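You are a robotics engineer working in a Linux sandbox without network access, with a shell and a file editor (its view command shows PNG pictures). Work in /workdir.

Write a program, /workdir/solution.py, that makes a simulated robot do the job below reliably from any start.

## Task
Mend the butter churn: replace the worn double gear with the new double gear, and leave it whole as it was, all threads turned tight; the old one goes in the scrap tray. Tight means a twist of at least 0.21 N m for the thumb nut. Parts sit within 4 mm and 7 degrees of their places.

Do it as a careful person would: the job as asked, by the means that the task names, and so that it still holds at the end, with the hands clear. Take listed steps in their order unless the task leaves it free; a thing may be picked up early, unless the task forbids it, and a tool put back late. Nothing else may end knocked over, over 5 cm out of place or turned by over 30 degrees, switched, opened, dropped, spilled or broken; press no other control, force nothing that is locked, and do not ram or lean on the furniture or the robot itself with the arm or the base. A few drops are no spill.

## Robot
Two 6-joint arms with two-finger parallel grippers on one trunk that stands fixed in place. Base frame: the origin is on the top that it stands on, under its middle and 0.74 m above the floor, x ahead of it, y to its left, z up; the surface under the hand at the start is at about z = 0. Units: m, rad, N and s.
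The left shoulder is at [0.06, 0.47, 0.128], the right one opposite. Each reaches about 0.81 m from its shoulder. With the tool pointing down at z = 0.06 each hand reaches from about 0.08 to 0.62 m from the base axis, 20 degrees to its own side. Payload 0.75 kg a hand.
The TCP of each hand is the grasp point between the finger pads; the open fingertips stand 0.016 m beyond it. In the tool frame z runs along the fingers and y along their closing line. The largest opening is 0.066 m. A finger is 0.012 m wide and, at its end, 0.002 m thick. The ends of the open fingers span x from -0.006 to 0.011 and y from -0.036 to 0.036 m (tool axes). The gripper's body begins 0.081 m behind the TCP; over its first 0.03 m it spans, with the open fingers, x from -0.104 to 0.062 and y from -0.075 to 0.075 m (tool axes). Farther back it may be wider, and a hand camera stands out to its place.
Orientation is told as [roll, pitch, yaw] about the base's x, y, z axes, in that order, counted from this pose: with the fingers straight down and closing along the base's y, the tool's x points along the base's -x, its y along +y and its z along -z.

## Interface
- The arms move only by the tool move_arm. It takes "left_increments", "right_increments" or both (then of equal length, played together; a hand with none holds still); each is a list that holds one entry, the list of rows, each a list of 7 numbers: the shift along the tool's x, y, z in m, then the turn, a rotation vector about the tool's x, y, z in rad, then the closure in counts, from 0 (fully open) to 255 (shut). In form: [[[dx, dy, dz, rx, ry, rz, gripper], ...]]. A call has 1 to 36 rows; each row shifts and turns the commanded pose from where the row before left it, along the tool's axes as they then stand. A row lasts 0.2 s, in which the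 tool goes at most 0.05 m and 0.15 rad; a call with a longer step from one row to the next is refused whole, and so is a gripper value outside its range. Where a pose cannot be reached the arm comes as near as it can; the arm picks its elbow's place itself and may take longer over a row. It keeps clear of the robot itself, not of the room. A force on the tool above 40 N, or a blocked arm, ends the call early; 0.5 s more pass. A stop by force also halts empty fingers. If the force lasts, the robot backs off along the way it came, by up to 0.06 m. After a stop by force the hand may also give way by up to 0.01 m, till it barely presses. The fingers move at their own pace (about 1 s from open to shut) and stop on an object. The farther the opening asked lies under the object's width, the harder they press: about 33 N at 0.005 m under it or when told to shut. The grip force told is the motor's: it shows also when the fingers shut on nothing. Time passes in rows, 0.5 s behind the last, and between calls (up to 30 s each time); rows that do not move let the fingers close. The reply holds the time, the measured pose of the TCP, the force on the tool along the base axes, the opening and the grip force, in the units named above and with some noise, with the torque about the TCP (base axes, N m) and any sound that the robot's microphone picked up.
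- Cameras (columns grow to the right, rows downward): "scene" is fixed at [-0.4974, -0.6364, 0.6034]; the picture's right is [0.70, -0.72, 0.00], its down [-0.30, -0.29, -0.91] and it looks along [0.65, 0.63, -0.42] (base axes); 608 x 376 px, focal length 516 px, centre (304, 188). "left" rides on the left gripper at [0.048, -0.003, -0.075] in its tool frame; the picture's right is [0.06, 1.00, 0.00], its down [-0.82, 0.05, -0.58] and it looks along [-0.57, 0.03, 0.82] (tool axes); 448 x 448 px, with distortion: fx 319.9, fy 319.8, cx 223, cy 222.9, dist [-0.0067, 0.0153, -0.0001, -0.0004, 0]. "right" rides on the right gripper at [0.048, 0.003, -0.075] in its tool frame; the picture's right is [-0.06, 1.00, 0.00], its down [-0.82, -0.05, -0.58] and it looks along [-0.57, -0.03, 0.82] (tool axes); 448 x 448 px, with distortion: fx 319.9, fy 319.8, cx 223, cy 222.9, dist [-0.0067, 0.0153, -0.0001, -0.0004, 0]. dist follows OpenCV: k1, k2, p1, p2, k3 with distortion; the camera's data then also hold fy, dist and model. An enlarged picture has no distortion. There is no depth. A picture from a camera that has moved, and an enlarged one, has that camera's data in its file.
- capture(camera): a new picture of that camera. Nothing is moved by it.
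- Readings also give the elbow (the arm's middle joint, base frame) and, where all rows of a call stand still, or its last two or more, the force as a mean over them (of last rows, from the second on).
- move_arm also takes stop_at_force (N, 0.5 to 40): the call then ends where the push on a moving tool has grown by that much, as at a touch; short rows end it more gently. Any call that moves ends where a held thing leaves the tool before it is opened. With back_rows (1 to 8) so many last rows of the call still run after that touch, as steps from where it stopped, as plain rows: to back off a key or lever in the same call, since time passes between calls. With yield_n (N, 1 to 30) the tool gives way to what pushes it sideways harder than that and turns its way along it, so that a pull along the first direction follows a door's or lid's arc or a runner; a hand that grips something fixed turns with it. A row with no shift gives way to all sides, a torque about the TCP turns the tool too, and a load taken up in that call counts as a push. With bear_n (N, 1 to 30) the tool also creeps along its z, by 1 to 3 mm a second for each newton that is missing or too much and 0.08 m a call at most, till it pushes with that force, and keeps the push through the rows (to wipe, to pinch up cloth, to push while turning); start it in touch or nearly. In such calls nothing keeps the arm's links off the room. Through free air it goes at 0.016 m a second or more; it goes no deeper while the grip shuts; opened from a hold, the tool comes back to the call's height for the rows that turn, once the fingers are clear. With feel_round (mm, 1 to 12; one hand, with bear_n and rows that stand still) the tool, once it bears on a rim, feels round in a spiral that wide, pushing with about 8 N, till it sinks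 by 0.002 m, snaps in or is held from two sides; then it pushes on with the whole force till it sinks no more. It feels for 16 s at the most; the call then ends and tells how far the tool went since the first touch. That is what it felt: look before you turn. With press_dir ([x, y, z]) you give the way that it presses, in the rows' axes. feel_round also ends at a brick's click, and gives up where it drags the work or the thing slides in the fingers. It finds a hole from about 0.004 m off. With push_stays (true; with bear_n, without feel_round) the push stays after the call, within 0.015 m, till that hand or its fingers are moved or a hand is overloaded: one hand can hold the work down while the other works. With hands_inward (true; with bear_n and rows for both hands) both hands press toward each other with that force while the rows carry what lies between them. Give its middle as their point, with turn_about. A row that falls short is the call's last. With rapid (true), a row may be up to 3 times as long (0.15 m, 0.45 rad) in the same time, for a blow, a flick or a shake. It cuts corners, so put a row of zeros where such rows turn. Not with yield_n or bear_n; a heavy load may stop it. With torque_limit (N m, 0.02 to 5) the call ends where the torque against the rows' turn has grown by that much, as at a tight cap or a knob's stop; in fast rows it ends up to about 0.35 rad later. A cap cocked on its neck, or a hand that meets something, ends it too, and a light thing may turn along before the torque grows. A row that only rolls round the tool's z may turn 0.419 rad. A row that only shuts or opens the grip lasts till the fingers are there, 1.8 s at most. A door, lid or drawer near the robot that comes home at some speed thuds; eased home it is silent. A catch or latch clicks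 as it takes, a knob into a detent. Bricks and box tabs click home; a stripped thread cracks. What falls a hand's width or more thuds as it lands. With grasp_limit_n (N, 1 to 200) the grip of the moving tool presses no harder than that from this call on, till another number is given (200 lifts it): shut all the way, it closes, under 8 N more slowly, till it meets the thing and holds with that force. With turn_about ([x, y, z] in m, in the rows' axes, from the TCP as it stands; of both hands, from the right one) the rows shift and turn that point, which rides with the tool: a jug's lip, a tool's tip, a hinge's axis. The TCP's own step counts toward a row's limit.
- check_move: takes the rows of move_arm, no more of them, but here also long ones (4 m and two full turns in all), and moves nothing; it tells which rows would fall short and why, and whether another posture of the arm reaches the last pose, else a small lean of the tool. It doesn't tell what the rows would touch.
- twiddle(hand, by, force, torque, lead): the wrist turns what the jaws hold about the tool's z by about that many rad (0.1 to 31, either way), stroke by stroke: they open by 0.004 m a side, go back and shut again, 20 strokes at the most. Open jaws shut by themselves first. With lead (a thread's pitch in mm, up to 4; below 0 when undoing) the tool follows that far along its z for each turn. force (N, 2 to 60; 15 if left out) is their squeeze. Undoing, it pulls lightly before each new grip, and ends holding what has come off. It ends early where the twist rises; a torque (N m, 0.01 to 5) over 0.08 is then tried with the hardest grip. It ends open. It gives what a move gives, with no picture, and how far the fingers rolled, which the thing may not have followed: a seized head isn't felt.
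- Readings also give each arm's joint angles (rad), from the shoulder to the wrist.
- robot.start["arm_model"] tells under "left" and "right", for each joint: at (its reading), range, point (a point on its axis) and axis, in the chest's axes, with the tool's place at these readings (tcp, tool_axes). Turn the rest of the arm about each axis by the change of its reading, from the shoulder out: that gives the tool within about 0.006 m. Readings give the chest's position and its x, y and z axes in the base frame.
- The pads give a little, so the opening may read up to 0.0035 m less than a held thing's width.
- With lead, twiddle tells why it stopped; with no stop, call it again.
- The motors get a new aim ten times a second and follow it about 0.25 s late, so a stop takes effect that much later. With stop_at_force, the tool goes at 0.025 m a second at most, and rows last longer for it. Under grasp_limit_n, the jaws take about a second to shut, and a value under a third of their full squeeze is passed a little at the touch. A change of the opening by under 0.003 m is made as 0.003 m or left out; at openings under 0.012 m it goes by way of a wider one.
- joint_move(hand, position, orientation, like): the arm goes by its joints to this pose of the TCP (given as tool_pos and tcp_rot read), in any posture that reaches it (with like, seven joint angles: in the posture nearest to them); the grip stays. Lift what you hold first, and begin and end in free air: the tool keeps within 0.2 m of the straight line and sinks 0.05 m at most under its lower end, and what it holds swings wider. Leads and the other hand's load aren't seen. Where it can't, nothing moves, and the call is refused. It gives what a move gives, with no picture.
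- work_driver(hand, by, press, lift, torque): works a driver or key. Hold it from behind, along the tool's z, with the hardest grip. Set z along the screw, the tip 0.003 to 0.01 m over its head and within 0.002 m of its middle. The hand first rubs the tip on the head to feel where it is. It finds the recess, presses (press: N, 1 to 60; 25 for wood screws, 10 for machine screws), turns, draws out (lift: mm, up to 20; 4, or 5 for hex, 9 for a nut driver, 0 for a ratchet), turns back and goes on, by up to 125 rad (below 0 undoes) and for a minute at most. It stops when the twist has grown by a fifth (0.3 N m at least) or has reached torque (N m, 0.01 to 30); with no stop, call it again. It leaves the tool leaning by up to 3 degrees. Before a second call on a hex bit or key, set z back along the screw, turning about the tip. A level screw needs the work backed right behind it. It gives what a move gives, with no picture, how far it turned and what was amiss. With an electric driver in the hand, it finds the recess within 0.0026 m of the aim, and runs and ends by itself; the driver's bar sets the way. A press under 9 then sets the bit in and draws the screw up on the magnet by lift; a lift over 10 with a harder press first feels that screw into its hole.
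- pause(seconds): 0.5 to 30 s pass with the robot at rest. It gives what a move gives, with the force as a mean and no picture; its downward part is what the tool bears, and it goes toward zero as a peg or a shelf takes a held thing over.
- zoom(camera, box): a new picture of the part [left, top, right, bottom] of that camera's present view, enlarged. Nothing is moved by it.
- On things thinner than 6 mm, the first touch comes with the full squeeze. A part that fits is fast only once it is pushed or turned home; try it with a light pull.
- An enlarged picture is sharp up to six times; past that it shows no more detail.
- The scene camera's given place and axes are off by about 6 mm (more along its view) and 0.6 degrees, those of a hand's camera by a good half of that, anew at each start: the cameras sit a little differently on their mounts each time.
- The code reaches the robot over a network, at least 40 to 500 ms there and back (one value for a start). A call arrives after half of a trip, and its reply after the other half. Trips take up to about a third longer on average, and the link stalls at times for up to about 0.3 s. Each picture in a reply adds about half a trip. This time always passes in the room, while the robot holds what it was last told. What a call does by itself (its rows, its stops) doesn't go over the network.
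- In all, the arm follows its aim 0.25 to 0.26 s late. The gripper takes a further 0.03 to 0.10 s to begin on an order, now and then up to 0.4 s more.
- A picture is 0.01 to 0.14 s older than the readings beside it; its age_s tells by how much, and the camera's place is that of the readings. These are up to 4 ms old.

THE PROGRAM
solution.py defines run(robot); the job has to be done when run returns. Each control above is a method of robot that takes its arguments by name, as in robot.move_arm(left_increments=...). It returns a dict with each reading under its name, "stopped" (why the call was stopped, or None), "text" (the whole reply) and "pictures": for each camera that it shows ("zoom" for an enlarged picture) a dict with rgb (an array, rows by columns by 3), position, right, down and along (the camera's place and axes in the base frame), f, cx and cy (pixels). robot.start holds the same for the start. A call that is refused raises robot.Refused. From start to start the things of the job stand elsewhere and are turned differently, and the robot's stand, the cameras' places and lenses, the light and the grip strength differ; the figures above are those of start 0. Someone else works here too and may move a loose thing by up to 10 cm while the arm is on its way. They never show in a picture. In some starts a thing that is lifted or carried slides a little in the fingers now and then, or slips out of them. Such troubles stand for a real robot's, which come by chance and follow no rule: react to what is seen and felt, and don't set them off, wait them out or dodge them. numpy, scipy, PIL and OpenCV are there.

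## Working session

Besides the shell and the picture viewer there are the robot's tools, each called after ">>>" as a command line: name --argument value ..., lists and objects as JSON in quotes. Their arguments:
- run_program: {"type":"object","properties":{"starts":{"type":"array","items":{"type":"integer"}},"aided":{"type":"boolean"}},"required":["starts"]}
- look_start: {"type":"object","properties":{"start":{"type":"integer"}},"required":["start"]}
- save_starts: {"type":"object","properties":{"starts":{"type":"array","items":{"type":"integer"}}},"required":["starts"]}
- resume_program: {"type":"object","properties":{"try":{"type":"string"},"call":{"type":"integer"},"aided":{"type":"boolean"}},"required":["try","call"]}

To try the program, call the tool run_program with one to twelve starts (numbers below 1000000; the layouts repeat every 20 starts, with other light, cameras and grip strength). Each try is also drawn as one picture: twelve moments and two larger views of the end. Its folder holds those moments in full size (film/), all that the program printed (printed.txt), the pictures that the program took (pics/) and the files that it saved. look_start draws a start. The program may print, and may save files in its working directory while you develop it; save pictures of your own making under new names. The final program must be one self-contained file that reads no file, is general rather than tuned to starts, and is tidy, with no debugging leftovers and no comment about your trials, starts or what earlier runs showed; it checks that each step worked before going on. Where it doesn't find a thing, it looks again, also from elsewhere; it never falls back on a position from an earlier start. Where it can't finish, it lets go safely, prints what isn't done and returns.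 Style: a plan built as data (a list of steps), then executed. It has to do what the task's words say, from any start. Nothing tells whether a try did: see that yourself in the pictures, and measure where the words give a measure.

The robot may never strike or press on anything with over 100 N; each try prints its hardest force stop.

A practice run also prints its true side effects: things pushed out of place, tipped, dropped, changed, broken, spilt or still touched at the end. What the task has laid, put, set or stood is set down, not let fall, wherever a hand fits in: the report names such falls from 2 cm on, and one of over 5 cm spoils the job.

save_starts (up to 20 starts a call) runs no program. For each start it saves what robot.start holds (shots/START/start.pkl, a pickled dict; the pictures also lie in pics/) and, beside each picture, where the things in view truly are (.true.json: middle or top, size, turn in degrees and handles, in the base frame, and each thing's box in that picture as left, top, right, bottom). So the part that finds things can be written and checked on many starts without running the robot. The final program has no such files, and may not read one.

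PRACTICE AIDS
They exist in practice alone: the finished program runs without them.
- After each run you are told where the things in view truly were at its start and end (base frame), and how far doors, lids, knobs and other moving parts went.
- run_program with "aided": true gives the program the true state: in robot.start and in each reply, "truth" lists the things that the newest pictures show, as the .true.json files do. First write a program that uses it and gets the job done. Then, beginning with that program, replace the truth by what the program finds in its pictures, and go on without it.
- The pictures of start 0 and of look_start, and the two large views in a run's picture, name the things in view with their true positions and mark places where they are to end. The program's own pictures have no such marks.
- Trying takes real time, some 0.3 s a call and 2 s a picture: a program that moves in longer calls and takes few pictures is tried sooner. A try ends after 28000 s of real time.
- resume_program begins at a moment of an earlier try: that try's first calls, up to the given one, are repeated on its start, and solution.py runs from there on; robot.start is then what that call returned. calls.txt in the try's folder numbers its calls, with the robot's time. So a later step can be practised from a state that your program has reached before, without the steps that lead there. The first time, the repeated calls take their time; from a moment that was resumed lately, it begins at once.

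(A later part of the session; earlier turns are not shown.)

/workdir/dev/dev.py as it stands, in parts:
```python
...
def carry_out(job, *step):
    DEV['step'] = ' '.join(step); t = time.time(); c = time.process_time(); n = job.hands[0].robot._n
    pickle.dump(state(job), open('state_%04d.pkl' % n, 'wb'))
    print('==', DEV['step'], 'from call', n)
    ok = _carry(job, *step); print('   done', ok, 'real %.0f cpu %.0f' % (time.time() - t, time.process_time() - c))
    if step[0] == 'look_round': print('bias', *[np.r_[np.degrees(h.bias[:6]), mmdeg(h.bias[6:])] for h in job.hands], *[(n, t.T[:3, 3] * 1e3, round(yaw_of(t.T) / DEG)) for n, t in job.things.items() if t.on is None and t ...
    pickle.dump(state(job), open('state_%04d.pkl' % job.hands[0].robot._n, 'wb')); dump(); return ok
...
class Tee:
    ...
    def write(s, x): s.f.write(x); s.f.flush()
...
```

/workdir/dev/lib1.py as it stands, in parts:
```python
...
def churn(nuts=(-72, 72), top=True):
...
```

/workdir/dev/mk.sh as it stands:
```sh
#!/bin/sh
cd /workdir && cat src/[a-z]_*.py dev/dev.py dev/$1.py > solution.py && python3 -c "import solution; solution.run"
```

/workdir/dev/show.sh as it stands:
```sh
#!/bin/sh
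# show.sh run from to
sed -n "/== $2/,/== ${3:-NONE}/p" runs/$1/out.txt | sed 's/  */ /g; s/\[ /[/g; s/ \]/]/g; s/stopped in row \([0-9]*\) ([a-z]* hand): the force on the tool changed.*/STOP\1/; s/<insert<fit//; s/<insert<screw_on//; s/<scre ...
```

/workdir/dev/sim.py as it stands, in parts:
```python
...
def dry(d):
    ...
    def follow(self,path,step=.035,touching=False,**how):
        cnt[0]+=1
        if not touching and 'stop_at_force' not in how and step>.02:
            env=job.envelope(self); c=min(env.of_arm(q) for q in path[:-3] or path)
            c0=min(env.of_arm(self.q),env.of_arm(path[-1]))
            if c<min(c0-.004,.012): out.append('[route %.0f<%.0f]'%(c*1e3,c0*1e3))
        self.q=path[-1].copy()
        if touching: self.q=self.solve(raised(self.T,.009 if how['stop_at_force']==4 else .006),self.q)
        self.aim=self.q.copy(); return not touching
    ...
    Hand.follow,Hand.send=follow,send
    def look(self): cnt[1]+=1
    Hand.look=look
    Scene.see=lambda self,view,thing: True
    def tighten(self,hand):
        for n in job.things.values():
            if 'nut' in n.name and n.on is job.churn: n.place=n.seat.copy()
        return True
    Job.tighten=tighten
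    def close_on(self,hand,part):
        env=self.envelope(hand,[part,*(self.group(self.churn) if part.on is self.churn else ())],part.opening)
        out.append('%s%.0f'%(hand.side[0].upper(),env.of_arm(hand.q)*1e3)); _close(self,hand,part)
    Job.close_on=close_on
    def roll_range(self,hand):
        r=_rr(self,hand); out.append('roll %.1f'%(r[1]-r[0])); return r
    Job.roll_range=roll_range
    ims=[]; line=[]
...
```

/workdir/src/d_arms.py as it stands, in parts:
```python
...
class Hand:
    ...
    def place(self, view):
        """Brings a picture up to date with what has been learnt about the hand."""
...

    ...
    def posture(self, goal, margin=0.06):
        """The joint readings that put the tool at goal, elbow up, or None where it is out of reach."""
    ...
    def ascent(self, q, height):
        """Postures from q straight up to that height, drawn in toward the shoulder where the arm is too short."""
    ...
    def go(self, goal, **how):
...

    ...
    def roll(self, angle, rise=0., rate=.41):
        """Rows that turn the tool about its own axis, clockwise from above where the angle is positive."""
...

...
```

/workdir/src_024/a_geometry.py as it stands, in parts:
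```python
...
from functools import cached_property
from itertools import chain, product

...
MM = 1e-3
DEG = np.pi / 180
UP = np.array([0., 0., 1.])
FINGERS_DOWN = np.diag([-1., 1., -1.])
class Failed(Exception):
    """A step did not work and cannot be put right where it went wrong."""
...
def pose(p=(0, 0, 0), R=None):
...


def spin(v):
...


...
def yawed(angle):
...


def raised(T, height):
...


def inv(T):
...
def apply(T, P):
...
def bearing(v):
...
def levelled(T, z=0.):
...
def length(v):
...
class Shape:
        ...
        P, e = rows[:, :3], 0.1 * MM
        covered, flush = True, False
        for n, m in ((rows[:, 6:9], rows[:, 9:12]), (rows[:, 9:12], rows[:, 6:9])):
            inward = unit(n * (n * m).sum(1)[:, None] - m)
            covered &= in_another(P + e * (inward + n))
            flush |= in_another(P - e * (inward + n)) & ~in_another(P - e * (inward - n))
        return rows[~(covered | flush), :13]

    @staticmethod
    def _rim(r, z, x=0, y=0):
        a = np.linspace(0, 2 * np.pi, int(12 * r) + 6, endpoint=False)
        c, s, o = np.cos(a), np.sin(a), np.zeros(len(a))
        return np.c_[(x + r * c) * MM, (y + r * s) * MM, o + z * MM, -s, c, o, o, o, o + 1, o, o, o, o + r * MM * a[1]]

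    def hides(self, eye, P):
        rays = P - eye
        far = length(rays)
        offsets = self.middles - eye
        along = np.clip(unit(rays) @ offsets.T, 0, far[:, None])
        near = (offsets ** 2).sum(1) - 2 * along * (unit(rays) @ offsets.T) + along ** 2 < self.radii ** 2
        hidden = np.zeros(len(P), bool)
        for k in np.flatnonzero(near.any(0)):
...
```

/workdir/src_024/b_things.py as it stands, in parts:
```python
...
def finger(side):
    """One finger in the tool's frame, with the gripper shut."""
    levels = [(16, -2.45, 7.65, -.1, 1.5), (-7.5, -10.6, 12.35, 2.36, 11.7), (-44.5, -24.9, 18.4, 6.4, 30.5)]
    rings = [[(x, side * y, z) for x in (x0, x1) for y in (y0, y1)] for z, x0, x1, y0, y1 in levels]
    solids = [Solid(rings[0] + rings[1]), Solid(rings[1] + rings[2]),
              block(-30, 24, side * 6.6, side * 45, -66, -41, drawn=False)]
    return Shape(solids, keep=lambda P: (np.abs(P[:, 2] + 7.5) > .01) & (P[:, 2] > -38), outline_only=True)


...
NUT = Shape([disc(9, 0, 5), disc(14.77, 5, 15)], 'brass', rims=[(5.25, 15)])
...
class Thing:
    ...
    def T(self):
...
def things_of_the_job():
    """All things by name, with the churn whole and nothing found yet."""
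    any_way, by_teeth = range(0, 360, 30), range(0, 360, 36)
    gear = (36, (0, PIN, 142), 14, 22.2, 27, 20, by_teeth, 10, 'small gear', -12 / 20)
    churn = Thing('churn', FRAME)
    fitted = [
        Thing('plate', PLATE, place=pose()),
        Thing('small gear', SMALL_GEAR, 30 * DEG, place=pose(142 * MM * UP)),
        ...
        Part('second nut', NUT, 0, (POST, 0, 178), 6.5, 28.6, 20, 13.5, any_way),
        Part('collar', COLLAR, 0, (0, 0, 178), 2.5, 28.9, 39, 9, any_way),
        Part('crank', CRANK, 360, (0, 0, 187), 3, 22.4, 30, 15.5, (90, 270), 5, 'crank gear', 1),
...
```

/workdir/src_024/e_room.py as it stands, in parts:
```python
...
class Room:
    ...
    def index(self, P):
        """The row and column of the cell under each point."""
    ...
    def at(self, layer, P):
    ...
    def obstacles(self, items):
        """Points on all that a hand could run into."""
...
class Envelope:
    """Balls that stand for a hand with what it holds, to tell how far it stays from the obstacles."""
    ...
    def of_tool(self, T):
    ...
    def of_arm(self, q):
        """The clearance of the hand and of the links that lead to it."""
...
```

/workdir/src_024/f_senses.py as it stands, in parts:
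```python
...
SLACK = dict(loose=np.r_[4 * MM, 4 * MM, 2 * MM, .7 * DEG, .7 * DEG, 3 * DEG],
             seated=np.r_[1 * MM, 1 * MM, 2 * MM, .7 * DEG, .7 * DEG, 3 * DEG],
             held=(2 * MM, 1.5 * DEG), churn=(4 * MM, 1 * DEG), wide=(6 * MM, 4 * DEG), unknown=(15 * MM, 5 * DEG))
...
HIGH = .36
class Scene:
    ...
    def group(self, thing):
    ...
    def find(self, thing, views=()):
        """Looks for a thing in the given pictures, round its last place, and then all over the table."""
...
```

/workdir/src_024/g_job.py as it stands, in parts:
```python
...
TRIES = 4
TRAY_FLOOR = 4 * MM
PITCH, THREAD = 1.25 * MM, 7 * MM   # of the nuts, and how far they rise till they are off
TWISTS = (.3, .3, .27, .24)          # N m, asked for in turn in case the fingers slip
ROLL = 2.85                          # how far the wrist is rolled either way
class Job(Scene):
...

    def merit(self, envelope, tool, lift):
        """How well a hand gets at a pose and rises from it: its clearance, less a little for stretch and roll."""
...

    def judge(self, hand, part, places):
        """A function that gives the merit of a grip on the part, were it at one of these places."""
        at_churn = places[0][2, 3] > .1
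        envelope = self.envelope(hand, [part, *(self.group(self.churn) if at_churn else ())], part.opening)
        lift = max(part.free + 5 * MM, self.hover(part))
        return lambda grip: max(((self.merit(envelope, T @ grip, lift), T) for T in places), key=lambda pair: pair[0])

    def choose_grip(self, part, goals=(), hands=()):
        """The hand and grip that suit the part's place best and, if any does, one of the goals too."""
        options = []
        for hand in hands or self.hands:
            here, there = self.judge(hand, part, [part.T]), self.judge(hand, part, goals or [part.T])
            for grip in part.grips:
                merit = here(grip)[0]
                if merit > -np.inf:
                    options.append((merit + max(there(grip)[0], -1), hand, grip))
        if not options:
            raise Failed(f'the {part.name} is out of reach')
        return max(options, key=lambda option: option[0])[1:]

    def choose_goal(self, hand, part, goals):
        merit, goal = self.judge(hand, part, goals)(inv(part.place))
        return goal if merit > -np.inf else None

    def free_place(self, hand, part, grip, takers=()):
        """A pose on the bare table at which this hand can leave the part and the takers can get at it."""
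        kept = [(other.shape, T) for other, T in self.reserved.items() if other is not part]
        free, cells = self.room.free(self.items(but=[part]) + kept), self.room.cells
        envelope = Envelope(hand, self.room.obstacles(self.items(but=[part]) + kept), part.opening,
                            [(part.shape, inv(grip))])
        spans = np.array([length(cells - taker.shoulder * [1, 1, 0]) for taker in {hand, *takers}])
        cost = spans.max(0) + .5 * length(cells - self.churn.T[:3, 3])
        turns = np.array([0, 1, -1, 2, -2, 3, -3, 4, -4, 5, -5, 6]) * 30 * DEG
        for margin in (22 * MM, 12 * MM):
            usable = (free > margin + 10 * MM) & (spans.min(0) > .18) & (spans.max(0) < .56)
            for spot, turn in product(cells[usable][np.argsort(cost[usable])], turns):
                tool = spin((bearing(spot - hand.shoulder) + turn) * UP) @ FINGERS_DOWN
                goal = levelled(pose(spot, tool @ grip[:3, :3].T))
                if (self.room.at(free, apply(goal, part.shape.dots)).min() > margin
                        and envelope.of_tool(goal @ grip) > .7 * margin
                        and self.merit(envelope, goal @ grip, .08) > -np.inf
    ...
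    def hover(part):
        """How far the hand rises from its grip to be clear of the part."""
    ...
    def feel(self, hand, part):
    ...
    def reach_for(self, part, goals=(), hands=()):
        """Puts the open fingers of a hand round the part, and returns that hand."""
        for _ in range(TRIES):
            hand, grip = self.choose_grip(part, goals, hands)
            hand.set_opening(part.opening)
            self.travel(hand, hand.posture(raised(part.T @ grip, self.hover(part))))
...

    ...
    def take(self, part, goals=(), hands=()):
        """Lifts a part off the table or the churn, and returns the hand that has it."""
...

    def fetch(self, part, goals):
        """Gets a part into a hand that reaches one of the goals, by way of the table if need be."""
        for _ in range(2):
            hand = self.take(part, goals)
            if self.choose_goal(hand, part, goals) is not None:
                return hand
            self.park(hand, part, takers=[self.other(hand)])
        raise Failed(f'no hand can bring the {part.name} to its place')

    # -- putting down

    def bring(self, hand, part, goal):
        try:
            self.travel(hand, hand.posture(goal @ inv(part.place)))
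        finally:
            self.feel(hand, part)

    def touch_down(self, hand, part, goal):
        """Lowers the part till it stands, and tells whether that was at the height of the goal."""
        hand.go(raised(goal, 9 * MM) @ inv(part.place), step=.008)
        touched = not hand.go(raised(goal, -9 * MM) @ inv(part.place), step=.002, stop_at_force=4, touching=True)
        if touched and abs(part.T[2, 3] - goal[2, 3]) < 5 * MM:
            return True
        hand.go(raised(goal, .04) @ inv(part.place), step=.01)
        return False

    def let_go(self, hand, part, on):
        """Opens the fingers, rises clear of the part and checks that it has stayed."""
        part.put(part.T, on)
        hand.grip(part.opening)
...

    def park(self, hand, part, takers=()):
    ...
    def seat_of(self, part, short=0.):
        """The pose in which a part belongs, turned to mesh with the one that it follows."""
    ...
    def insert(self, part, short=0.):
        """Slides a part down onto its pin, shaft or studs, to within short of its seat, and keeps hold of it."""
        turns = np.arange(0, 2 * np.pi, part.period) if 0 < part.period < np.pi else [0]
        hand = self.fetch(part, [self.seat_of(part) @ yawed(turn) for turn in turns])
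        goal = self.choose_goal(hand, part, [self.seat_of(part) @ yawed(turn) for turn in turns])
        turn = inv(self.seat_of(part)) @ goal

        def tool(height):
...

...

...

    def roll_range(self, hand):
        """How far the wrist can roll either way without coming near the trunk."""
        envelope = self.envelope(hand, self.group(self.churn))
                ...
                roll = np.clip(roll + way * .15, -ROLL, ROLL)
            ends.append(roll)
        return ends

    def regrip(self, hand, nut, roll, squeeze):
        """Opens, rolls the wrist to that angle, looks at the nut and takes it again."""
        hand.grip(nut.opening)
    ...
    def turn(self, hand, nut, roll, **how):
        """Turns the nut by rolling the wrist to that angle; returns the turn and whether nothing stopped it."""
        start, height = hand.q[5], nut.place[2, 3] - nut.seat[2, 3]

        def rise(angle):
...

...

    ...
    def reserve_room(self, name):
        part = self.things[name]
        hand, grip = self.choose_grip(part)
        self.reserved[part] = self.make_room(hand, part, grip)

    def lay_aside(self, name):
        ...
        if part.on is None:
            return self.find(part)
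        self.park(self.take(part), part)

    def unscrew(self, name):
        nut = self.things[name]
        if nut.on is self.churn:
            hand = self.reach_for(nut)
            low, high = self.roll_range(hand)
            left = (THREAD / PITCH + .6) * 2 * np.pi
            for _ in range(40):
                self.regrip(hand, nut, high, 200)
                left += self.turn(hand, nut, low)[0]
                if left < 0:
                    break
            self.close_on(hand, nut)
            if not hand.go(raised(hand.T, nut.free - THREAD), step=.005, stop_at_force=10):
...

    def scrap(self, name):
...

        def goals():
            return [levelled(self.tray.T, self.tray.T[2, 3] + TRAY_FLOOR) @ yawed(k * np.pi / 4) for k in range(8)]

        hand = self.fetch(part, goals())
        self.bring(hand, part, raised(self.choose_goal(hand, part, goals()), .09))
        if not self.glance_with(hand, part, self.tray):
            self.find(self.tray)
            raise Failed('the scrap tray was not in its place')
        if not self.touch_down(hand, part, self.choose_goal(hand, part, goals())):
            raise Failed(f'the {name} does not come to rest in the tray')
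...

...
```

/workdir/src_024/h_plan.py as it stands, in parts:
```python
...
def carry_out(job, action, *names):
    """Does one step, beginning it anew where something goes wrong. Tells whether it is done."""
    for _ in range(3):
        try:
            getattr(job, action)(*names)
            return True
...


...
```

```bash
cd /workdir && cat > dev/ed.py <<'E'
def sub(p, *pairs):
    s=open(p).read()
    for a,b in pairs:
        assert s.count(a)==1,(p,a,s.count(a)); s=s.replace(a,b)
    open(p,'w').write(s)
def cut(p, start, end, new):
    s=open(p).read(); a=s.index(start); b=s.index(end,a) if end else len(s)
    open(p,'w').write(s[:a]+new+s[b:])
E
python3 - <<'E'
exec(open('dev/ed.py').read())
sub('src/b_things.py',
("[(16, -2.45, 7.65, -.1, 1.5), (-7.5, -10.6, 12.35, 2.36, 11.7), (-44.5, -24.9, 18.4, 6.4, 30.5)]","[(16, -2.5, 7.7, -.15, 1.55), (-7.5, -10.65, 12.4, 2.3, 11.75), (-44.5, -24.95, 18.45, 6.35, 30.55)]"),
("(0, 0, 178), 2.5, 28.9","(0, 0, 178), 3.2, 28.9"))
sub('src/f_senses.py',("seated=np.r_[1 * MM, 1 * MM, 2 * MM,","seated=np.r_[1 * MM, 1 * MM, 1 * MM,"))
p='src/g_job.py'
cut(p,"    def merit(self","    @staticmethod\n    def hover",'''    def judge(self, hand, part, places):
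        """A function that gives, for a grip on the part, the best of these places: its merit, clearance and pose.

        The merit is the arm's clearance, less a little for stretch and roll.
        """
        at_churn = places[0][2, 3] > .1
        envelope = self.envelope(hand, [part, *(self.group(self.churn) if at_churn else ())], part.opening)
        lift = max(part.free + 5 * MM, self.hover(part))

        def rate(tool):
            q = hand.posture(tool)
            if q is None or abs(q[5]) > 2.7 or hand.posture(raised(tool, lift)) is None:
                return -np.inf, -np.inf
            clearance = envelope.of_arm(q)
            return clearance - .03 * length(tool[:2, 3] - hand.shoulder[:2]) - .001 * abs(q[5]), clearance

        return lambda grip: max(((*rate(T @ grip), T) for T in places), key=lambda rating: rating[0])

    def choose_grip(self, part, goals=(), hands=()):
        """The hand and grip that suit the part's place best and, if any does, one of the goals too."""
        if part.on in self.hands:
            return part.on, inv(part.place)
        options = []
        for hand in hands or self.hands:
            here, there = self.judge(hand, part, [part.T]), self.judge(hand, part, goals or [part.T])
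            for grip in part.grips:
                merit = here(grip)[0]
                if merit > -np.inf:
                    options.append((merit + max(there(grip)[0], -1), hand, grip))
        if not options:
            raise Failed(f'the {part.name} is out of reach')
        return max(options, key=lambda option: option[0])[1:]

    def choose_goal(self, hand, part, grip, goals):
        merit, _, goal = self.judge(hand, part, goals)(grip)
        return goal if merit > -np.inf else None

    def gets_at(self, hand, part, place):
        judge = self.judge(hand, part, [place])
        return any(judge(grip)[1] > 6 * MM for grip in part.grips)

    def free_place(self, hand, part, grip, takers=()):
        """A pose on the bare table at which this hand can leave the part and the takers can get at it."""
        items = self.items(but=[part]) + [(other.shape, T) for other, T in self.reserved.items() if other is not part]
        free, cells = self.room.free(items), self.room.cells
        envelope = Envelope(hand, self.room.obstacles(items), part.opening, [(part.shape, inv(grip))])
        spans = np.array([length(cells - taker.shoulder * [1, 1, 0]) for taker in {hand, *takers}])
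        cost = spans.max(0) + .5 * length(cells - self.churn.T[:3, 3])
        turns = np.array([0, 1, -1, 2, -2, 3, -3, 4, -4, 5, -5, 6]) * 30 * DEG

        def fitting(spot, margin):
            for turn in turns + bearing(spot - hand.shoulder):
                goal = levelled(pose(spot, spin(turn * UP) @ FINGERS_DOWN @ grip[:3, :3].T))
                if (self.room.at(free, apply(goal, part.shape.dots)).min() > margin
                        and envelope.of_tool(goal @ grip) > .7 * margin):
                    yield goal

        def workable(goal, margin):
            q = hand.posture(goal @ grip)
            return (q is not None and abs(q[5]) < 2.6 and hand.posture(raised(goal @ grip, .08)) is not None
                    and all(envelope.of_arm(above) > .7 * margin for above in hand.ascent(q, HIGH))
                    and all(self.gets_at(taker, part, goal) for taker in takers))

        for margin in (22 * MM, 12 * MM):
            usable = (free > margin + 10 * MM) & (spans.min(0) > .195) & (spans.max(0) < .56)
            for spot in cells[usable][np.argsort(cost[usable])]:
                for goal in islice(fitting(spot, margin), 2):
                    if workable(goal, margin):
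                        return goal
        return None

    def make_room(self, hand, part, grip, takers=()):
        """A free place for the part; where there is none, the other hand first clears parts over to its side."""
        other = self.other(hand)
        goal = self.free_place(hand, part, grip, takers)
        for spare in [self.things[name] for name in SPARE]:
            if (goal is None and spare.on is None and spare is not part and part.on is not hand
                    and self.within(hand, spare.T, .58) and self.gets_at(other, spare, spare.T)):
                self.park(self.take(spare, hands=[other]), spare)
                goal = self.free_place(hand, part, grip, takers)
        if goal is None:
            raise Failed(f'there is no room on the table for the {part.name}')
        return goal

    @staticmethod
    def within(hand, T, span):
        return length(T[:2, 3] - hand.shoulder[:2]) < span

''')
cut(p,"    def fetch(self","    # -- putting down",'''    def fetch(self, part, goals):
        """Gets a part into a hand that reaches a goal, by way of the table if need be; returns hand and goal."""
        for _ in range(3):
            hand, grip = self.choose_grip(part, goals)
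            goal = self.choose_goal(hand, part, grip, goals)
            if goal is None:
                self.make_room(hand, part, grip, [self.other(hand)])
                self.park(self.take(part, hands=[hand]), part, [self.other(hand)])
            elif part.on is not hand:
                self.take(part, goals)
            else:
                return hand, goal
        raise Failed(f'no hand can bring the {part.name} to its place')

''')
cut(p,"    def touch_down(self","    def let_go",'''    def touch_down(self, hand, part, goal):
        """Lowers the part till it stands, and tells whether that was at the height of the goal."""
        hand.go(raised(goal, 9 * MM) @ inv(part.place), step=.008)
        for _ in range(2):
            hand.go(raised(goal, -12 * MM) @ inv(part.place), step=.002, stop_at_force=4, touching=True)
            self.feel(hand, part)
            if abs(part.T[2, 3] - goal[2, 3]) < 5 * MM:
                return True
        hand.go(raised(goal, .04) @ inv(part.place), step=.01)
        return False

''')
sub(p,("TRAY_FLOOR = 4 * MM\n","TRAY_FLOOR = 4 * MM\nSPARE = ('cap', 'crank', 'collar', 'first nut', 'second nut', 'new gear')   # may be cleared away, in this order\n"),
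("""        hand = self.fetch(part, [self.seat_of(part) @ yawed(turn) for turn in turns])
        goal = self.choose_goal(hand, part, [self.seat_of(part) @ yawed(turn) for turn in turns])
        turn = inv(self.seat_of(part)) @ goal
""","""        seat = self.seat_of(part)
        hand, goal = self.fetch(part, [seat @ yawed(turn) for turn in turns])
        turn = inv(seat) @ goal
"""),
("""            return self.find(part)
        self.park(self.take(part), part)
""","""            return self.find(part)
        self.reserve_room(name)
        self.park(self.take(part), part)
"""),
("""            hand = self.reach_for(nut)
            low, high = self.roll_range(hand)
            left = (THREAD / PITCH + .6) * 2 * np.pi
            for _ in range(40):
                self.regrip(hand, nut, high, 200)
                left += self.turn(hand, nut, low)[0]
                if left < 0:
                    break
""","""            self.reserve_room(name)
            hand = self.reach_for(nut)
            low, high = self.roll_range(hand)
            left = ((THREAD - self.lift_of(nut)) / PITCH + .6) * 2 * np.pi
            while left > 0:
                self.regrip(hand, nut, high, 200)
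                turned, ran_free = self.turn(hand, nut, low)
                left += turned
                if not ran_free and turned > -.5:
                    self.let_go(hand, nut, self.churn)
                    raise Failed(f'the {name} does not turn')
"""),
("        start, height = hand.q[5], nut.place[2, 3] - nut.seat[2, 3]\n","        start, height = hand.q[5], self.lift_of(nut)\n"),
("    def roll_range(self, hand):\n","""    @staticmethod
    def lift_of(nut):
        return nut.place[2, 3] - nut.seat[2, 3]

    def roll_range(self, hand):
"""),
("            ends.append(roll)\n        return ends\n","""            ends.append(roll)
        if ends[1] - ends[0] < .6:
            raise Failed(f'the {hand.side} hand has no room to turn')
        return ends
"""),
("""        def goals():
            return [levelled(self.tray.T, self.tray.T[2, 3] + TRAY_FLOOR) @ yawed(k * np.pi / 4) for k in range(8)]

        hand = self.fetch(part, goals())
        self.bring(hand, part, raised(self.choose_goal(hand, part, goals()), .09))
""","""        hand, goal = self.fetch(part, [levelled(self.tray.T, TRAY_FLOOR) @ yawed(k * np.pi / 4) for k in range(8)])
        self.bring(hand, part, raised(goal, .09))
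"""),
("        part = self.things[name]\n\n        hand, goal","        part = self.things[name]\n        hand, goal"),
("self.choose_goal(hand, part, goals())):","pose([*self.tray.T[:2, 3], TRAY_FLOOR], goal[:3, :3])):"))
sub('src/a_geometry.py',("import chain, product","import chain, islice, product"))
s=open(p).read().replace("        for _ in range(3):\n            hand, grip = self.choose_grip(part, goals)\n","        for _ in range(TRIES):\n            hand, grip = self.choose_grip(part, goals)\n"); open(p,'w').write(s)
sub('dev/sim.py',("    def tighten(self,hand):\n","    def tighten(self,*a):\n"),("Job.tighten=tighten","Hand.twist=tighten"),(".009 if how",".012 if how"))
E
OMP_NUM_THREADS=1 timeout 570 python3 dev/sim.py runs/024_start6[058] runs/024_start71 runs/019_start5 runs/020_start44 runs/020_start40 runs/020_start50
```

```text
runs/024_start60 [304, 87] bridge | cap R25 | crank R25 | collar R25 | first nut roll 2.4 R19 | second nut roll 5.7 R25 | bridge R25 | crank gear R25 | worn gear R25 L25 | new gear R25 | crank gear R19 | bridge R17 | second nut R16 roll 5.7 | first nut R17 roll 2.4 | collar R20 | crank R25 | cap R17 | rest
runs/024_start68 [260, 74] bridge | cap R25 | crank R25 | collar R25 | first nut roll 5.7 L25 | second nut roll 5.7 R25 | bridge R25 | crank gear R25 | worn gear L25 | new gear L25 | crank gear R25 | bridge R20 | second nut R25 roll 5.7 | first nut L25 roll 5.7 | collar R25 | crank R18 | cap R25 | rest
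runs/024_start71 [259, 74] bridge | cap R25 | crank R25 | collar R25 | first nut roll 5.7 L25 | second nut roll 5.7 R25 | bridge R25 | crank gear R25 | worn gear L25 | new gear L4 [route -7<-3] | crank gear R25 | bridge R23 | second nut R25 roll 5.7 | first nut L25 roll 5.7 | collar R25 | crank R16 | cap R25 | rest
runs/019_start5 [390, 109] bridge | cap R25 | crank R25 | collar R25 (5s) | first nut L21 roll 2.7 R25 (7s) | second nut L22 roll 5.7 R25 (7s) | bridge R25 | crank gear L18 R25 (8s) | worn gear L25 R25 L19 | new gear L25 R25 | crank gear R13 | bridge R16 | second nut L25 R21 roll 5.7 | first nut L25 R21 roll 1.2 | collar R12 | crank R17 | cap L25 R22 | rest
runs/020_start44 [310, 88] bridge | cap R25 | crank R25 | collar R25 | first nut roll 2.3 R13 | second nut roll 5.7 R25 | bridge R25 | crank gear R25 | worn gear R25 L17 | new gear R25 | crank gear R21 | bridge R17 | second nut R14 roll 5.7 | first nut R13 roll 2.3 | collar R18 | crank R24 | cap R23 | rest
runs/020_start40 [304, 87] bridge | cap R25 | crank R25 | collar R25 | first nut roll 2.4 R17 | second nut roll 5.7 R25 | bridge R25 | crank gear R25 | worn gear R25 L24 | new gear R25 | crank gear R20 | bridge R16 | second nut R25 roll 5.7 | first nut R22 roll 2.4 | collar R20 | crank R25 | cap R25 | rest
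runs/024_start65 [415, 115] bridge | cap R25 | crank R25 (8s) | collar L9 R25 (21s) | first nut L20 roll 2.8 R25 (24s) | second nut L19 roll 5.7 R25 (24s) | bridge R25 | crank gear L13 R25 (17s) | worn gear L25 R25 L13 | new gear L25 R17 | crank gear R14 | bridge R17 | second nut L25 R19 roll 5.7 | first nut L25 R21 roll 0.7 | collar L25 R22 | crank R25 | cap L25 R22 | rest
multiprocessing.pool.RemoteTraceback: 
"""
Traceback (most recent call last):
  File "/workdir/dev/sim.py", line 42, in dry
    try: getattr(job,step[0])(*step[1:])
         ~~~~~~~~~~~~~~~~~~~~^^^^^^^^^^^
  File "all", line 1534, in lay_aside
  File "all", line 1379, in take
  File "/workdir/dev/sim.py", line 34, in close_on
    out.append('%s%.0f'%(hand.side[0].upper(),env.of_arm(hand.q)*1e3)); _close(self,hand,part)
                                                                        ~~~~~~^^^^^^^^^^^^^^^^
  File "all", line 1365, in close_on
  File "all", line 838, in grip
  File "/workdir/dev/sim.py", line 21, in send
    if self.closure==255: self.opening=min((p for p in job.things.values() if isinstance(p,Part)),key=lambda p:length(apply(p.T,(p.tips+FINGER_TIP)*UP)-self.T[:3,3])).width
                                       ~~~^^^^^^^^^^^^^^^^^^^^^^^^^^^^^^^^^^^^^^^^^^^^^^^^^^^^^^^^^^^^^^^^^^^^^^^^^^^^^^^^^^^^^^^^^^^^^^^^^^^^^^^^^^^^^^^^^^^^^^^^^^^^
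  File "/workdir/dev/sim.py", line 21, in <lambda>
    if self.closure==255: self.opening=min((p for p in job.things.values() if isinstance(p,Part)),key=lambda p:length(apply(p.T,(p.tips+FINGER_TIP)*UP)-self.T[:3,3])).width
                                                                                                                      ~~~~~^^^^^^^^^^^^^^^^^^^^^^^^^^^^
  File "all", line 53, in apply
TypeError: 'NoneType' object is not subscriptable
"""

The above exception was the direct cause of the following exception:

Traceback (most recent call last):
  File "/workdir/dev/sim.py", line 51, in <module>
    ims=Pool(2).map(dry,sys.argv[1:])
TypeError: 'NoneType' object is not subscriptable
```

```bash
cd /workdir && python3 - <<'E'
exec(open('dev/ed.py').read())
sub('src/g_job.py',
("""        lift = max(part.free + 5 * MM, self.hover(part))
""","""        lift = max(part.free + 5 * MM, self.hover(part))
        stroke = .9 if at_churn and part.shape is NUT else 0
"""),
("abs(q[5]) > 2.7 or","abs(q[5]) > 2.7 - stroke or"),
("            clearance = envelope.of_arm(q)\n","            clearance = min(envelope.of_arm(q + [0, 0, 0, 0, 0, roll]) for roll in {-stroke, 0, stroke})\n"),
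("        turns = np.arange(0, 2 * np.pi, part.period) if 0 < part.period < np.pi else [0]\n","        turns = np.arange(0, 2 * np.pi, part.period or 30 * DEG) if part.period < np.pi else [0]\n"))
E
OMP_NUM_THREADS=1 timeout 570 python3 dev/sim.py runs/024_start6[05] runs/019_start5 runs/020_start44; sh dev/mk.sh p0
```

```text
runs/024_start60 [305, 87] bridge | cap R25 | crank R25 | collar R25 | first nut roll 2.4 R19 | second nut roll 5.7 R25 | bridge R25 | crank gear R25 | worn gear R25 L25 | new gear R25 | crank gear R19 | bridge R17 | second nut R22 roll 5.7 | first nut R16 roll 2.4 | collar R20 | crank R25 | cap R17 | rest
runs/019_start5 [392, 109] bridge | cap R25 | crank R25 | collar R25 (5s) | first nut L21 roll 2.8 R25 (7s) | second nut L22 roll 5.7 R25 (6s) | bridge R25 | crank gear L18 R25 (8s) | worn gear L25 R25 L19 | new gear L25 R25 | crank gear R13 | bridge R16 | second nut L25 R21 roll 5.7 (4s) | first nut L25 R21 roll 2.9 (4s) | collar R12 | crank R17 | cap L25 R22 | rest
runs/020_start44 [310, 88] bridge | cap R25 | crank R25 | collar R25 | first nut roll 2.2 R20 | second nut roll 5.7 R25 | bridge R25 | crank gear R25 | worn gear R25 L17 | new gear R25 | crank gear R21 | bridge R17 | second nut R18 roll 5.7 | first nut R16 roll 2.2 | collar R18 | crank R24 | cap R23 | rest
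runs/024_start65 [416, 115] bridge | cap R25 | crank R25 (8s) | collar L9 R25 (21s) | first nut L20 roll 2.8 R24 (23s) | second nut L19 roll 5.7 R25 (26s) | bridge R25 | crank gear L13 R25 (17s) | worn gear L25 R25 L13 | new gear L25 R17 | crank gear R14 | bridge R17 | second nut L25 R21 roll 5.7 | first nut L25 R21 roll 2.9 | collar L25 R22 (4s) | crank R25 | cap L25 R22 | rest
```

>>> run_program --starts '[85,71,72,73]' --aided true

```text
start 85: the program ran to its end; ended at 1530 s after 745 calls; force stops 0; side effects: none; picture: runs/025_start85/film.png
truly, at the start (base frame, m): churn frame middle [0.053, -0.173, 0.096], turned -82.0 degrees; churn jar middle [0.053, -0.173, 0.078], turned -82.0 degrees; churn paddle middle [0.053, -0.173, 0.094], turned -82.0 degrees; gear plate middle [0.053, -0.173, 0.148], turned -82.0 degrees; new double gear middle [0.15, 0.097, 0.011], turned 165.0 degrees; crank gear middle [0.053, -0.173, 0.183], turned -82.0 degrees; gear bridge middle [0.053, -0.173, 0.16], turned -82.0 degrees; crank collar middle [0.053, -0.173, 0.183], turned -82.0 degrees; churn crank middle [0.057, -0.172, 0.208], turned -82.0 degrees; crank cap middle [0.053, -0.173, 0.211], turned -82.0 degrees; thumb nut middle [0.042, -0.101, 0.186], turned -82.0 degrees; thumb nut middle [0.063, -0.244, 0.186], turned -82.0 degrees; worn double gear middle [0.021, -0.177, 0.153], turned -82.0 degrees; churn scrap top [0.252, 0.194, 0.004], turned 82.0 degrees; window gable middle [0.32, 0.575, 0.073], turned 90.0 degrees; door gable middle [0.38, 0.575, 0.073], turned 90.0 degrees
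truly, at the end (base frame, m): churn frame middle [0.064, -0.181, 0.096], turned -89.0 degrees; churn jar middle [0.064, -0.182, 0.078], turned -89.0 degrees; churn paddle middle [0.064, -0.182, 0.094], turned -89.0 degrees; gear plate middle [0.064, -0.181, 0.148], turned -89.0 degrees; new double gear middle [0.032, -0.182, 0.153], turned 127.0 degrees; crank gear middle [0.064, -0.182, 0.183], turned -88.0 degrees; gear bridge middle [0.064, -0.181, 0.16], turned -89.0 degrees; crank collar middle [0.064, -0.182, 0.182], turned -57.0 degrees; churn crank middle [0.068, -0.182, 0.208], turned -88.0 degrees; crank cap middle [0.064, -0.182, 0.21], turned 152.0 degrees; thumb nut middle [0.062, -0.109, 0.185], turned -43.0 degrees; thumb nut middle [0.065, -0.253, 0.185], turned -127.0 degrees; worn double gear middle [0.252, 0.192, 0.015], turned -143.0 degrees; churn scrap top [0.252, 0.194, 0.004], turned 82.0 degrees; window gable middle [0.32, 0.575, 0.073], turned 90.0 degrees; door gable middle [0.38, 0.575, 0.073], turned 90.0 degrees

start 71: the program ran to its end; ended at 1039 s after 577 calls; force stops 0; side effects: none; picture: runs/025_start71/film.png
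truly, at the start (base frame, m): churn frame middle [0.154, -0.033, 0.096], turned -89.0 degrees; churn jar middle [0.154, -0.033, 0.078], turned -89.0 degrees; churn paddle middle [0.154, -0.033, 0.094], turned -89.0 degrees; gear plate middle [0.154, -0.033, 0.148], turned -89.0 degrees; new double gear middle [0.173, 0.126, 0.011], turned -125.0 degrees; crank gear middle [0.154, -0.033, 0.183], turned -89.0 degrees; gear bridge middle [0.154, -0.033, 0.16], turned -89.0 degrees; crank collar middle [0.154, -0.033, 0.183], turned -89.0 degrees; churn crank middle [0.159, -0.033, 0.208], turned -89.0 degrees; crank cap middle [0.154, -0.033, 0.211], turned -89.0 degrees; thumb nut middle [0.153, 0.039, 0.186], turned -89.0 degrees; thumb nut middle [0.156, -0.105, 0.186], turned -89.0 degrees; worn double gear middle [0.122, -0.033, 0.153], turned -89.0 degrees; churn scrap top [0.008, 0.164, 0.004], turned -119.0 degrees; leaflet middle [0.46, -0.267, 0.133], turned -81.0 degrees; scrap tray middle [0.008, 0.164, 0.011], turned -119.0 degrees
truly, at the end (base frame, m): churn frame middle [0.184, -0.034, 0.096], turned -89.0 degrees; churn jar middle [0.185, -0.034, 0.078], turned -89.0 degrees; churn paddle middle [0.185, -0.034, 0.094], turned -89.0 degrees; gear plate middle [0.184, -0.035, 0.148], turned -89.0 degrees; new double gear middle [0.151, -0.036, 0.153], turned -162.0 degrees; crank gear middle [0.184, -0.035, 0.183], turned -89.0 degrees; gear bridge middle [0.184, -0.035, 0.16], turned -89.0 degrees; crank collar middle [0.184, -0.035, 0.182], turned 31.0 degrees; churn crank middle [0.188, -0.035, 0.208], turned -89.0 degrees; crank cap middle [0.184, -0.035, 0.21], turned -58.0 degrees; thumb nut middle [0.182, 0.038, 0.185], turned 174.0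 degrees; thumb nut middle [0.185, -0.106, 0.185], turned 146.0 degrees; worn double gear middle [0.007, 0.162, 0.015], turned -29.0 degrees; churn scrap top [0.008, 0.164, 0.004], turned -119.0 degrees; window gable middle [0.32, 0.575, 0.073], turned 90.0 degrees; leaflet middle [0.46, -0.267, 0.133], turned -81.0 degrees

start 72: the program ran to its end; ended at 485 s after 261 calls; force stops 0; side effects: churn worn is still touched; picture: runs/025_start72/film.png
truly, at the start (base frame, m): churn frame middle [0.132, -0.213, 0.096], turned -21.0 degrees; churn jar middle [0.132, -0.213, 0.078], turned -21.0 degrees; churn paddle middle [0.132, -0.213, 0.094], turned -21.0 degrees; gear plate middle [0.132, -0.213, 0.148], turned -21.0 degrees; new double gear middle [0.114, 0.107, 0.011], turned 140.0 degrees; crank gear middle [0.132, -0.213, 0.183], turned -21.0 degrees; gear bridge middle [0.132, -0.213, 0.16], turned -21.0 degrees; churn crank middle [0.134, -0.209, 0.208], turned -21.0 degrees; crank cap middle [0.132, -0.213, 0.211], turned -21.0 degrees; churn scrap top [0.256, 0.082, 0.004], turned -34.0 degrees; window gable middle [0.32, 0.575, 0.073], turned 90.0 degrees; door gable middle [0.38, 0.575, 0.073], turned 90.0 degrees; leaflet middle [0.476, -0.24, 0.133], turned -86.0 degrees; gingerbread wall middle [0.44, 0.575, 0.045], turned 90.0 degrees; biscuit rack middle [0.41, 0.575, 0.011], turned 90.0 degrees; gingerbread wall middle [0.5, 0.575, 0.045], turned 90.0 degrees
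truly, at the end (base frame, m): churn frame middle [0.128, -0.226, 0.096], turned -21.0 degrees; churn jar middle [0.128, -0.227, 0.078], turned -21.0 degrees; churn paddle middle [0.128, -0.227, 0.094], turned -21.0 degrees; gear plate middle [0.128, -0.226, 0.148], turned -21.0 degrees; small gear middle [0.128, -0.226, 0.148], turned -21.0 degrees; new double gear middle [0.114, 0.107, 0.011], turned 140.0 degrees; crank gear middle [0.227, -0.393, 0.029], turned -67.0 degrees; gear bridge middle [0.281, -0.154, 0.018], turned -65.0 degrees; crank collar middle [-0.041, -0.241, 0.005], turned 16.0 degrees; churn crank middle [0.296, -0.379, 0.021], turned 19.0 degrees; crank cap middle [-0.011, -0.281, 0.008], turned 137.0 degrees; thumb nut middle [0.246, -0.501, 0.008], turned 142.0 degrees; worn double gear middle [0.116, -0.256, 0.18], turned -20.0 degrees; churn scrap top [0.256, 0.082, 0.004], turned -34.0 degrees; window gable middle [0.32, 0.575, 0.073], turned 90.0 degrees; door gable middle [0.38, 0.575, 0.073], turned 90.0 degrees
scrap: the right hand does not reach
scrap: the right hand does not reach
scrap: the right hand does not reach
Not done: scrap worn gear; fit new gear; fit crank gear; fit bridge; screw_on second nut; screw_on first nut; fit collar; fit crank; fit cap; rest

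start 73: the program ran to its end; ended at 447 s after 198 calls; force stops 0; side effects: none; picture: runs/025_start73/film.png
truly, at the start (base frame, m): churn frame middle [0.156, -0.223, 0.096], turned -70.0 degrees; churn jar middle [0.156, -0.223, 0.078], turned -70.0 degrees; churn paddle middle [0.156, -0.223, 0.094], turned -70.0 degrees; gear plate middle [0.156, -0.223, 0.148], turned -70.0 degrees; new double gear middle [0.091, -0.029, 0.011], turned -17.0 degrees; gear bridge middle [0.156, -0.223, 0.16], turned -70.0 degrees; crank collar middle [0.156, -0.223, 0.183], turned -70.0 degrees; churn crank middle [0.16, -0.222, 0.208], turned -70.0 degrees; crank cap middle [0.156, -0.223, 0.211], turned -70.0 degrees; thumb nut middle [0.131, -0.156, 0.186], turned -70.0 degrees; worn double gear middle [0.126, -0.234, 0.153], turned -70.0 degrees; churn scrap top [0.07, 0.245, 0.004], turned 61.0 degrees; window gable middle [0.32, 0.575, 0.073], turned 90.0 degrees; door gable middle [0.38, 0.575, 0.073], turned 90.0 degrees; leaflet middle [0.412, -0.281, 0.133], turned -86.0 degrees; gingerbread wall middle [0.44, 0.575, 0.045], turned 90.0 degrees
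truly, at the end (base frame, m): churn frame middle [0.149, -0.223, 0.096], turned -65.0 degrees; churn jar middle [0.149, -0.223, 0.078], turned -65.0 degrees; churn paddle middle [0.149, -0.223, 0.094], turned -65.0 degrees; gear plate middle [0.149, -0.223, 0.148], turned -65.0 degrees; small gear middle [0.149, -0.223, 0.148], turned -65.0 degrees; new double gear middle [0.091, -0.029, 0.011], turned -17.0 degrees; crank gear middle [0.149, -0.223, 0.183], turned -65.0 degrees; gear bridge middle [0.149, -0.223, 0.16], turned -65.0 degrees; crank collar middle [0.134, 0.001, 0.005], turned -68.0 degrees; churn crank middle [0.183, -0.054, 0.021], turned 73.0 degrees; crank cap middle [-0.048, -0.161, 0.008], turned 50.0 degrees; thumb nut middle [0.118, -0.158, 0.193], turned 28.0 degrees; worn double gear middle [0.119, -0.236, 0.153], turned -65.0 degrees; churn scrap top [0.07, 0.245, 0.004], turned 61.0 degrees; window gable middle [0.32, 0.575, 0.073], turned 90.0 degrees; door gable middle [0.38, 0.575, 0.073], turned 90.0 degrees
unscrew: the first nut slipped out of the fingers
unscrew: the right hand does not reach
unscrew: the right hand does not reach
Not done: unscrew first nut; unscrew second nut; lay_aside bridge; lay_aside crank gear; scrap worn gear; fit new gear; fit crank gear; fit bridge; screw_on second nut; screw_on first nut; fit collar; fit crank; fit cap; rest
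```

```bash
cd /workdir; for r in 025_start85 025_start71; do grep -E "^==|done|^[a-z_]+:" runs/$r/out.txt | sed 's/from call//; s/done True real//; s/cpu//' | tr '\n' ' ' | sed 's/  */ /g' | cut -c1-900; echo; grep TWIST runs/$r/out.txt | cut -c1-220; grep -c wiggle runs/$r/out.txt; done; echo; W=220 sh dev/show.sh 025_start73 'unscrew first' | tail -32 | cut -c1-230; W=200 sh dev/show.sh 025_start72 'scrap' | head -12
```

```text
== look_round 1 130 17 == reserve_room bridge 49 0 0 == lay_aside cap 49 48 1 == lay_aside crank 63 46 1 == lay_aside collar 76 47 4 == unscrew first nut 90 431 9 == unscrew second nut 232 296 7 == lay_aside bridge 314 32 1 == lay_aside crank gear 328 69 7 == scrap worn gear 357 96 6 == fit new gear 402 74 4 == fit crank gear 440 39 1 == fit bridge 464 50 2 == screw_on second nut 480 358 8 == screw_on first nut 575 311 9 == fit collar 668 38 2 == fit crank 689 40 2 == fit cap 711 76 4 == rest 745 4 0 

    TWIST 0.3 True grip 32.6 ['fingers rolled: 0.14', 'strokes: 2', 'stopped: the twist at the wrist rose to the torque asked for'] yaws [-104.0, -127.0, -89.0]
    TWIST 0.3 True grip 33.4 ['fingers rolled: 0.192', 'strokes: 2', 'stopped: the twist at the wrist rose to the torque asked for'] yaws [-43.0, -127.0, -89.0]
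0
== look_round 1 123 16 == reserve_room bridge 47 0 0 == lay_aside cap 47 46 1 == lay_aside crank 61 39 1 == lay_aside collar 75 24 1 == unscrew first nut 88 268 2 == unscrew second nut 159 262 2 == lay_aside bridge 237 30 1 == lay_aside crank gear 253 27 1 == scrap worn gear 267 30 3 == fit new gear 281 35 2 == fit crank gear 303 42 1 == fit bridge 323 74 1 == screw_on second nut 346 333 6 == screw_on first nut 423 355 4 == fit collar 508 66 5 == fit crank 537 44 1 == fit cap 557 34 2 == rest 577 3 0 

    TWIST 0.3 True grip 32.9 ['fingers rolled: 0.0', 'strokes: 2', 'stopped: the twist at the wrist rose to the torque asked for'] yaws [-125.0, 137.0, -97.0]
    TWIST 0.3 True grip 32.9 ['fingers rolled: 0.297', 'strokes: 2', 'stopped: the twist at the wrist rose to the torque asked for'] yaws [174.0, 146.0, -89.0]
1

 r #162 t310 turn<unscrew p [115.4 -161.04 207.96] r-2.84 miss F [-1.3 2.2 4.8] Mz 0.01 w29.0 
 r #163 t311 grip<close_on<unscrew p [115.4 -161.04 207.96] r-2.84 miss F [0. 1.8 4.2] Mz -0.01 w29.0 
 r #164 t312 go<unscrew p [115.46 -161.45 221.94] r-2.84 miss [0.06 -0.42 0.98 -0.06 -0.1 -0.12] F [0.5 0.3 -2.4] Mz -0.03 w29.0 
 r #165 t314 travel<bring<park p [125.39 -144.59 253.83] r-2.57 miss [-114.78 -125.1 191.41 0.26 -0.71 157.63] F [-0.8 -2.6 -1.4] Mz -0.02 w0.0 stopped in row 4 (right hand): the held thing left the tool; the commanded p
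 r #166 t316 grip<feel<bring p [125.39 -144.39 254.04] r-2.57 miss F [0.5 -0.4 -0.6] Mz 0.01 w66.0 
unscrew: the first nut slipped out of the fingers
 r #167 t322 travel<look_at<views_round p [104.2 -211.83 241.53] r0.04 miss [-0.01 -0.68 0.42 -0.33 -0.36 0.17] F [1.3 1.9 1.1] Mz -0.01 w66.0 
 r #169 t328 travel<rest<travel p [262.15 -470.19 356.48] r-0.02 miss [2.35 -0.18 -3.51 1.38 0.53 0.41] F [1.1 0.5 0.7] Mz -0.01 w66.0 
 l #170 t335 travel<look_at<find p [168.76 32.52 72.66] r0.00 miss [-1.2 3.19 -5.38 1.11 -0.82 0.31] F [0. -1.2 1.] Mz 0.00 w66.0 
 recognise[41] first nut [169.37 21.64 0.] 0.09/21 [149.2 18.15 2.4] yaw -0.1 tilt 0.5
 l #172 t342 travel<look_at<find p [-0.86 155.78 91.52] r0.04 miss [2.72 1.85 4.35 0.22 -0.25 -0.14] F [-0.4 -0.5 1.8] Mz -0.02 w66.0 
 recognise[42] first nut [2.21 93.81 0.] 0.00/26 [0.95 59.16 7.51] yaw 0.0 tilt 0.6
unscrew: the right hand does not reach
 l #175 t351 travel<rest<travel p [265.62 469.22 360.62] r0.04 miss [5.63 -0.77 0.63 -0.83 -1.46 -0.73] F [1.8 0.2 1.9] Mz -0.02 w66.0 
 r #176 t358 travel<look_at<views_round p [102.44 -210.93 245.37] r0.06 miss [-1.77 0.21 4.27 0.5 -1.57 -0.11] F [0.7 2.7 1.6] Mz -0.01 w66.0 
 r #178 t361 travel<look_at<find p [-4.66 -143.99 96.19] r-0.01 miss [5.35 0.53 -0.19 -0.02 -0.59 0.26] F [0.2 0.5 1.] Mz -0.02 w66.0 
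 recognise[44] first nut [-1.21 -72.99 0.] 0.00/16 [-23.38 -39.47 5.76] yaw -0.1 tilt 0.4
 r #181 t370 travel<rest<travel p [262.88 -467.16 356.38] r0.00 miss [3.08 2.84 -3.61 1.52 0.43 0.24] F [1.6 -0.5 1.2] Mz -0.01 w66.0 
 l #182 t378 travel<look_at<find p [170.22 27.12 70.42] r0.00 miss [-6.15 3.24 -7.62 1.25 -0.53 0.06] F [0. -0.9 0.6] Mz 0.00 w66.0 
 recognise[45] first nut [175.86 16.18 0.] 0.02/8 [155.85 18.52 3.4] yaw -0.1 tilt 0.1
 l #184 t386 travel<rest<travel p [259.98 470.35 366.61] r0.04 miss [-0.02 0.36 6.61 -0.71 -1.01 -0.69] F [2.2 -0.7 2.] Mz 0.01 w66.0 
 r #186 t395 travel<look_at<views_round p [191.64 -164.62 244.5] r-1.77 miss [-1.24 0.85 3.4 0.03 -1.4 0.3] F [1.2 1.6 0.] Mz 0.01 w66.0 
 r #190 t418 travel<look_at<find p [21.91 -560.02 141.77] r2.66 miss [1.51 2.64 -1.62 1.45 -0.21 0.36] F [-0.3 -0.9 2.] Mz -0.02 w66.0 
 recognise[47] first nut [226.8 -209.58 0.] 0.00/0 [226.8 -209.58 -7.] yaw 0.0 tilt 0.0
 r #192 t421 travel<look_at<find p [0.03 -557.04 136.27] r2.64 miss [0.42 0.06 0.06 0.08 0.02 0.05] F [-0.3 0.8 1.6] Mz 0.01 w66.0 
 recognise[48] first nut [185.9 -334.37 0.] 0.00/14 [231.63 -342.27 -17.27] yaw -0.0 tilt 0.1
 r #196 t439 travel<look_at<find p [-46.41 -247.67 83.85] r0.00 miss [1.94 3.24 5.76 1.25 0.12 0.57] F [-0.3 0.2 1.6] Mz -0.02 w66.0 
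 recognise[49] first nut [-48.44 -243.39 0.] 0.11/17 [-76.29 -231.24 12.1] yaw -0.1 tilt 1.1
 r #198 t447 travel<look_at<views_round p [54.03 -121.61 240.68] r1.77 miss [-4.49 0.87 -0.42 0.13 0.77 0.34] F [0.7 -2. -0.8] Mz 0.02 w66.0 
unscrew: the right hand does not reach
 done False real 376 cpu 8
Not done: unscrew first nut; unscrew second nut; lay_aside bridge; lay_aside crank gear; scrap worn gear; fit new gear; fit crank gear; fit bridge; screw_on second nut; screw_on first nut; fit collar; fit crank; fit cap;
== scrap worn gear from call 256
 r #257 t480 travel<reach_for<take p [127.48 -251.35 193.42] r0.37 miss [-1.38 0.9 -1.25 -0.52 -0.03 -0.07] F [-0.3 0.3 0.9] Mz 0.02 w36.0 
 see[59] churn True 0.80/1066 change [0.3 0.38 0.61 -0.18 0.12 -0.05] tilt 0.6 z 0.4
 see[59] worn gear True 0.79/383 change [0.24 0.32 -0.3 0.67 -0.53 -0.36] place [0.11 0.39 -0.29 0.81 -0.26 -0.36]
 r #259 t481 go<reach_for<take p [129.91 -251.7 185.42] r0.37 miss [0.73 0.13 -1.72 -0.52 0.03 0.27] F [-0.1 2. 1.] Mz -0.04 w36.0 
 r #260 t482 go<reach_for<take p [128.33 -251.96 172.24] r0.37 miss [-0.85 -0.13 -0.2 -0.05 0.17 0.04] F [1.1 1.7 0.9] Mz 0.03 w36.0 
 r #261 t483 grip<close_on<take p [128.43 -251.66 172.19] r0.37 miss F [1.1 0.8 2.5] Mz 0.00 w21.4 
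 r #262 t485 go<take<fetch p [128.02 -251.95 198.91] r0.37 miss [-0.41 -0.3 -0.28 0.1 -0.12 0.06] F [0.3 0.2 -1.3] Mz 0.06 w21.4 
scrap: the right hand does not reach
scrap: the right hand does not reach
scrap: the right hand does not reach
 done False real 14 cpu 1
```

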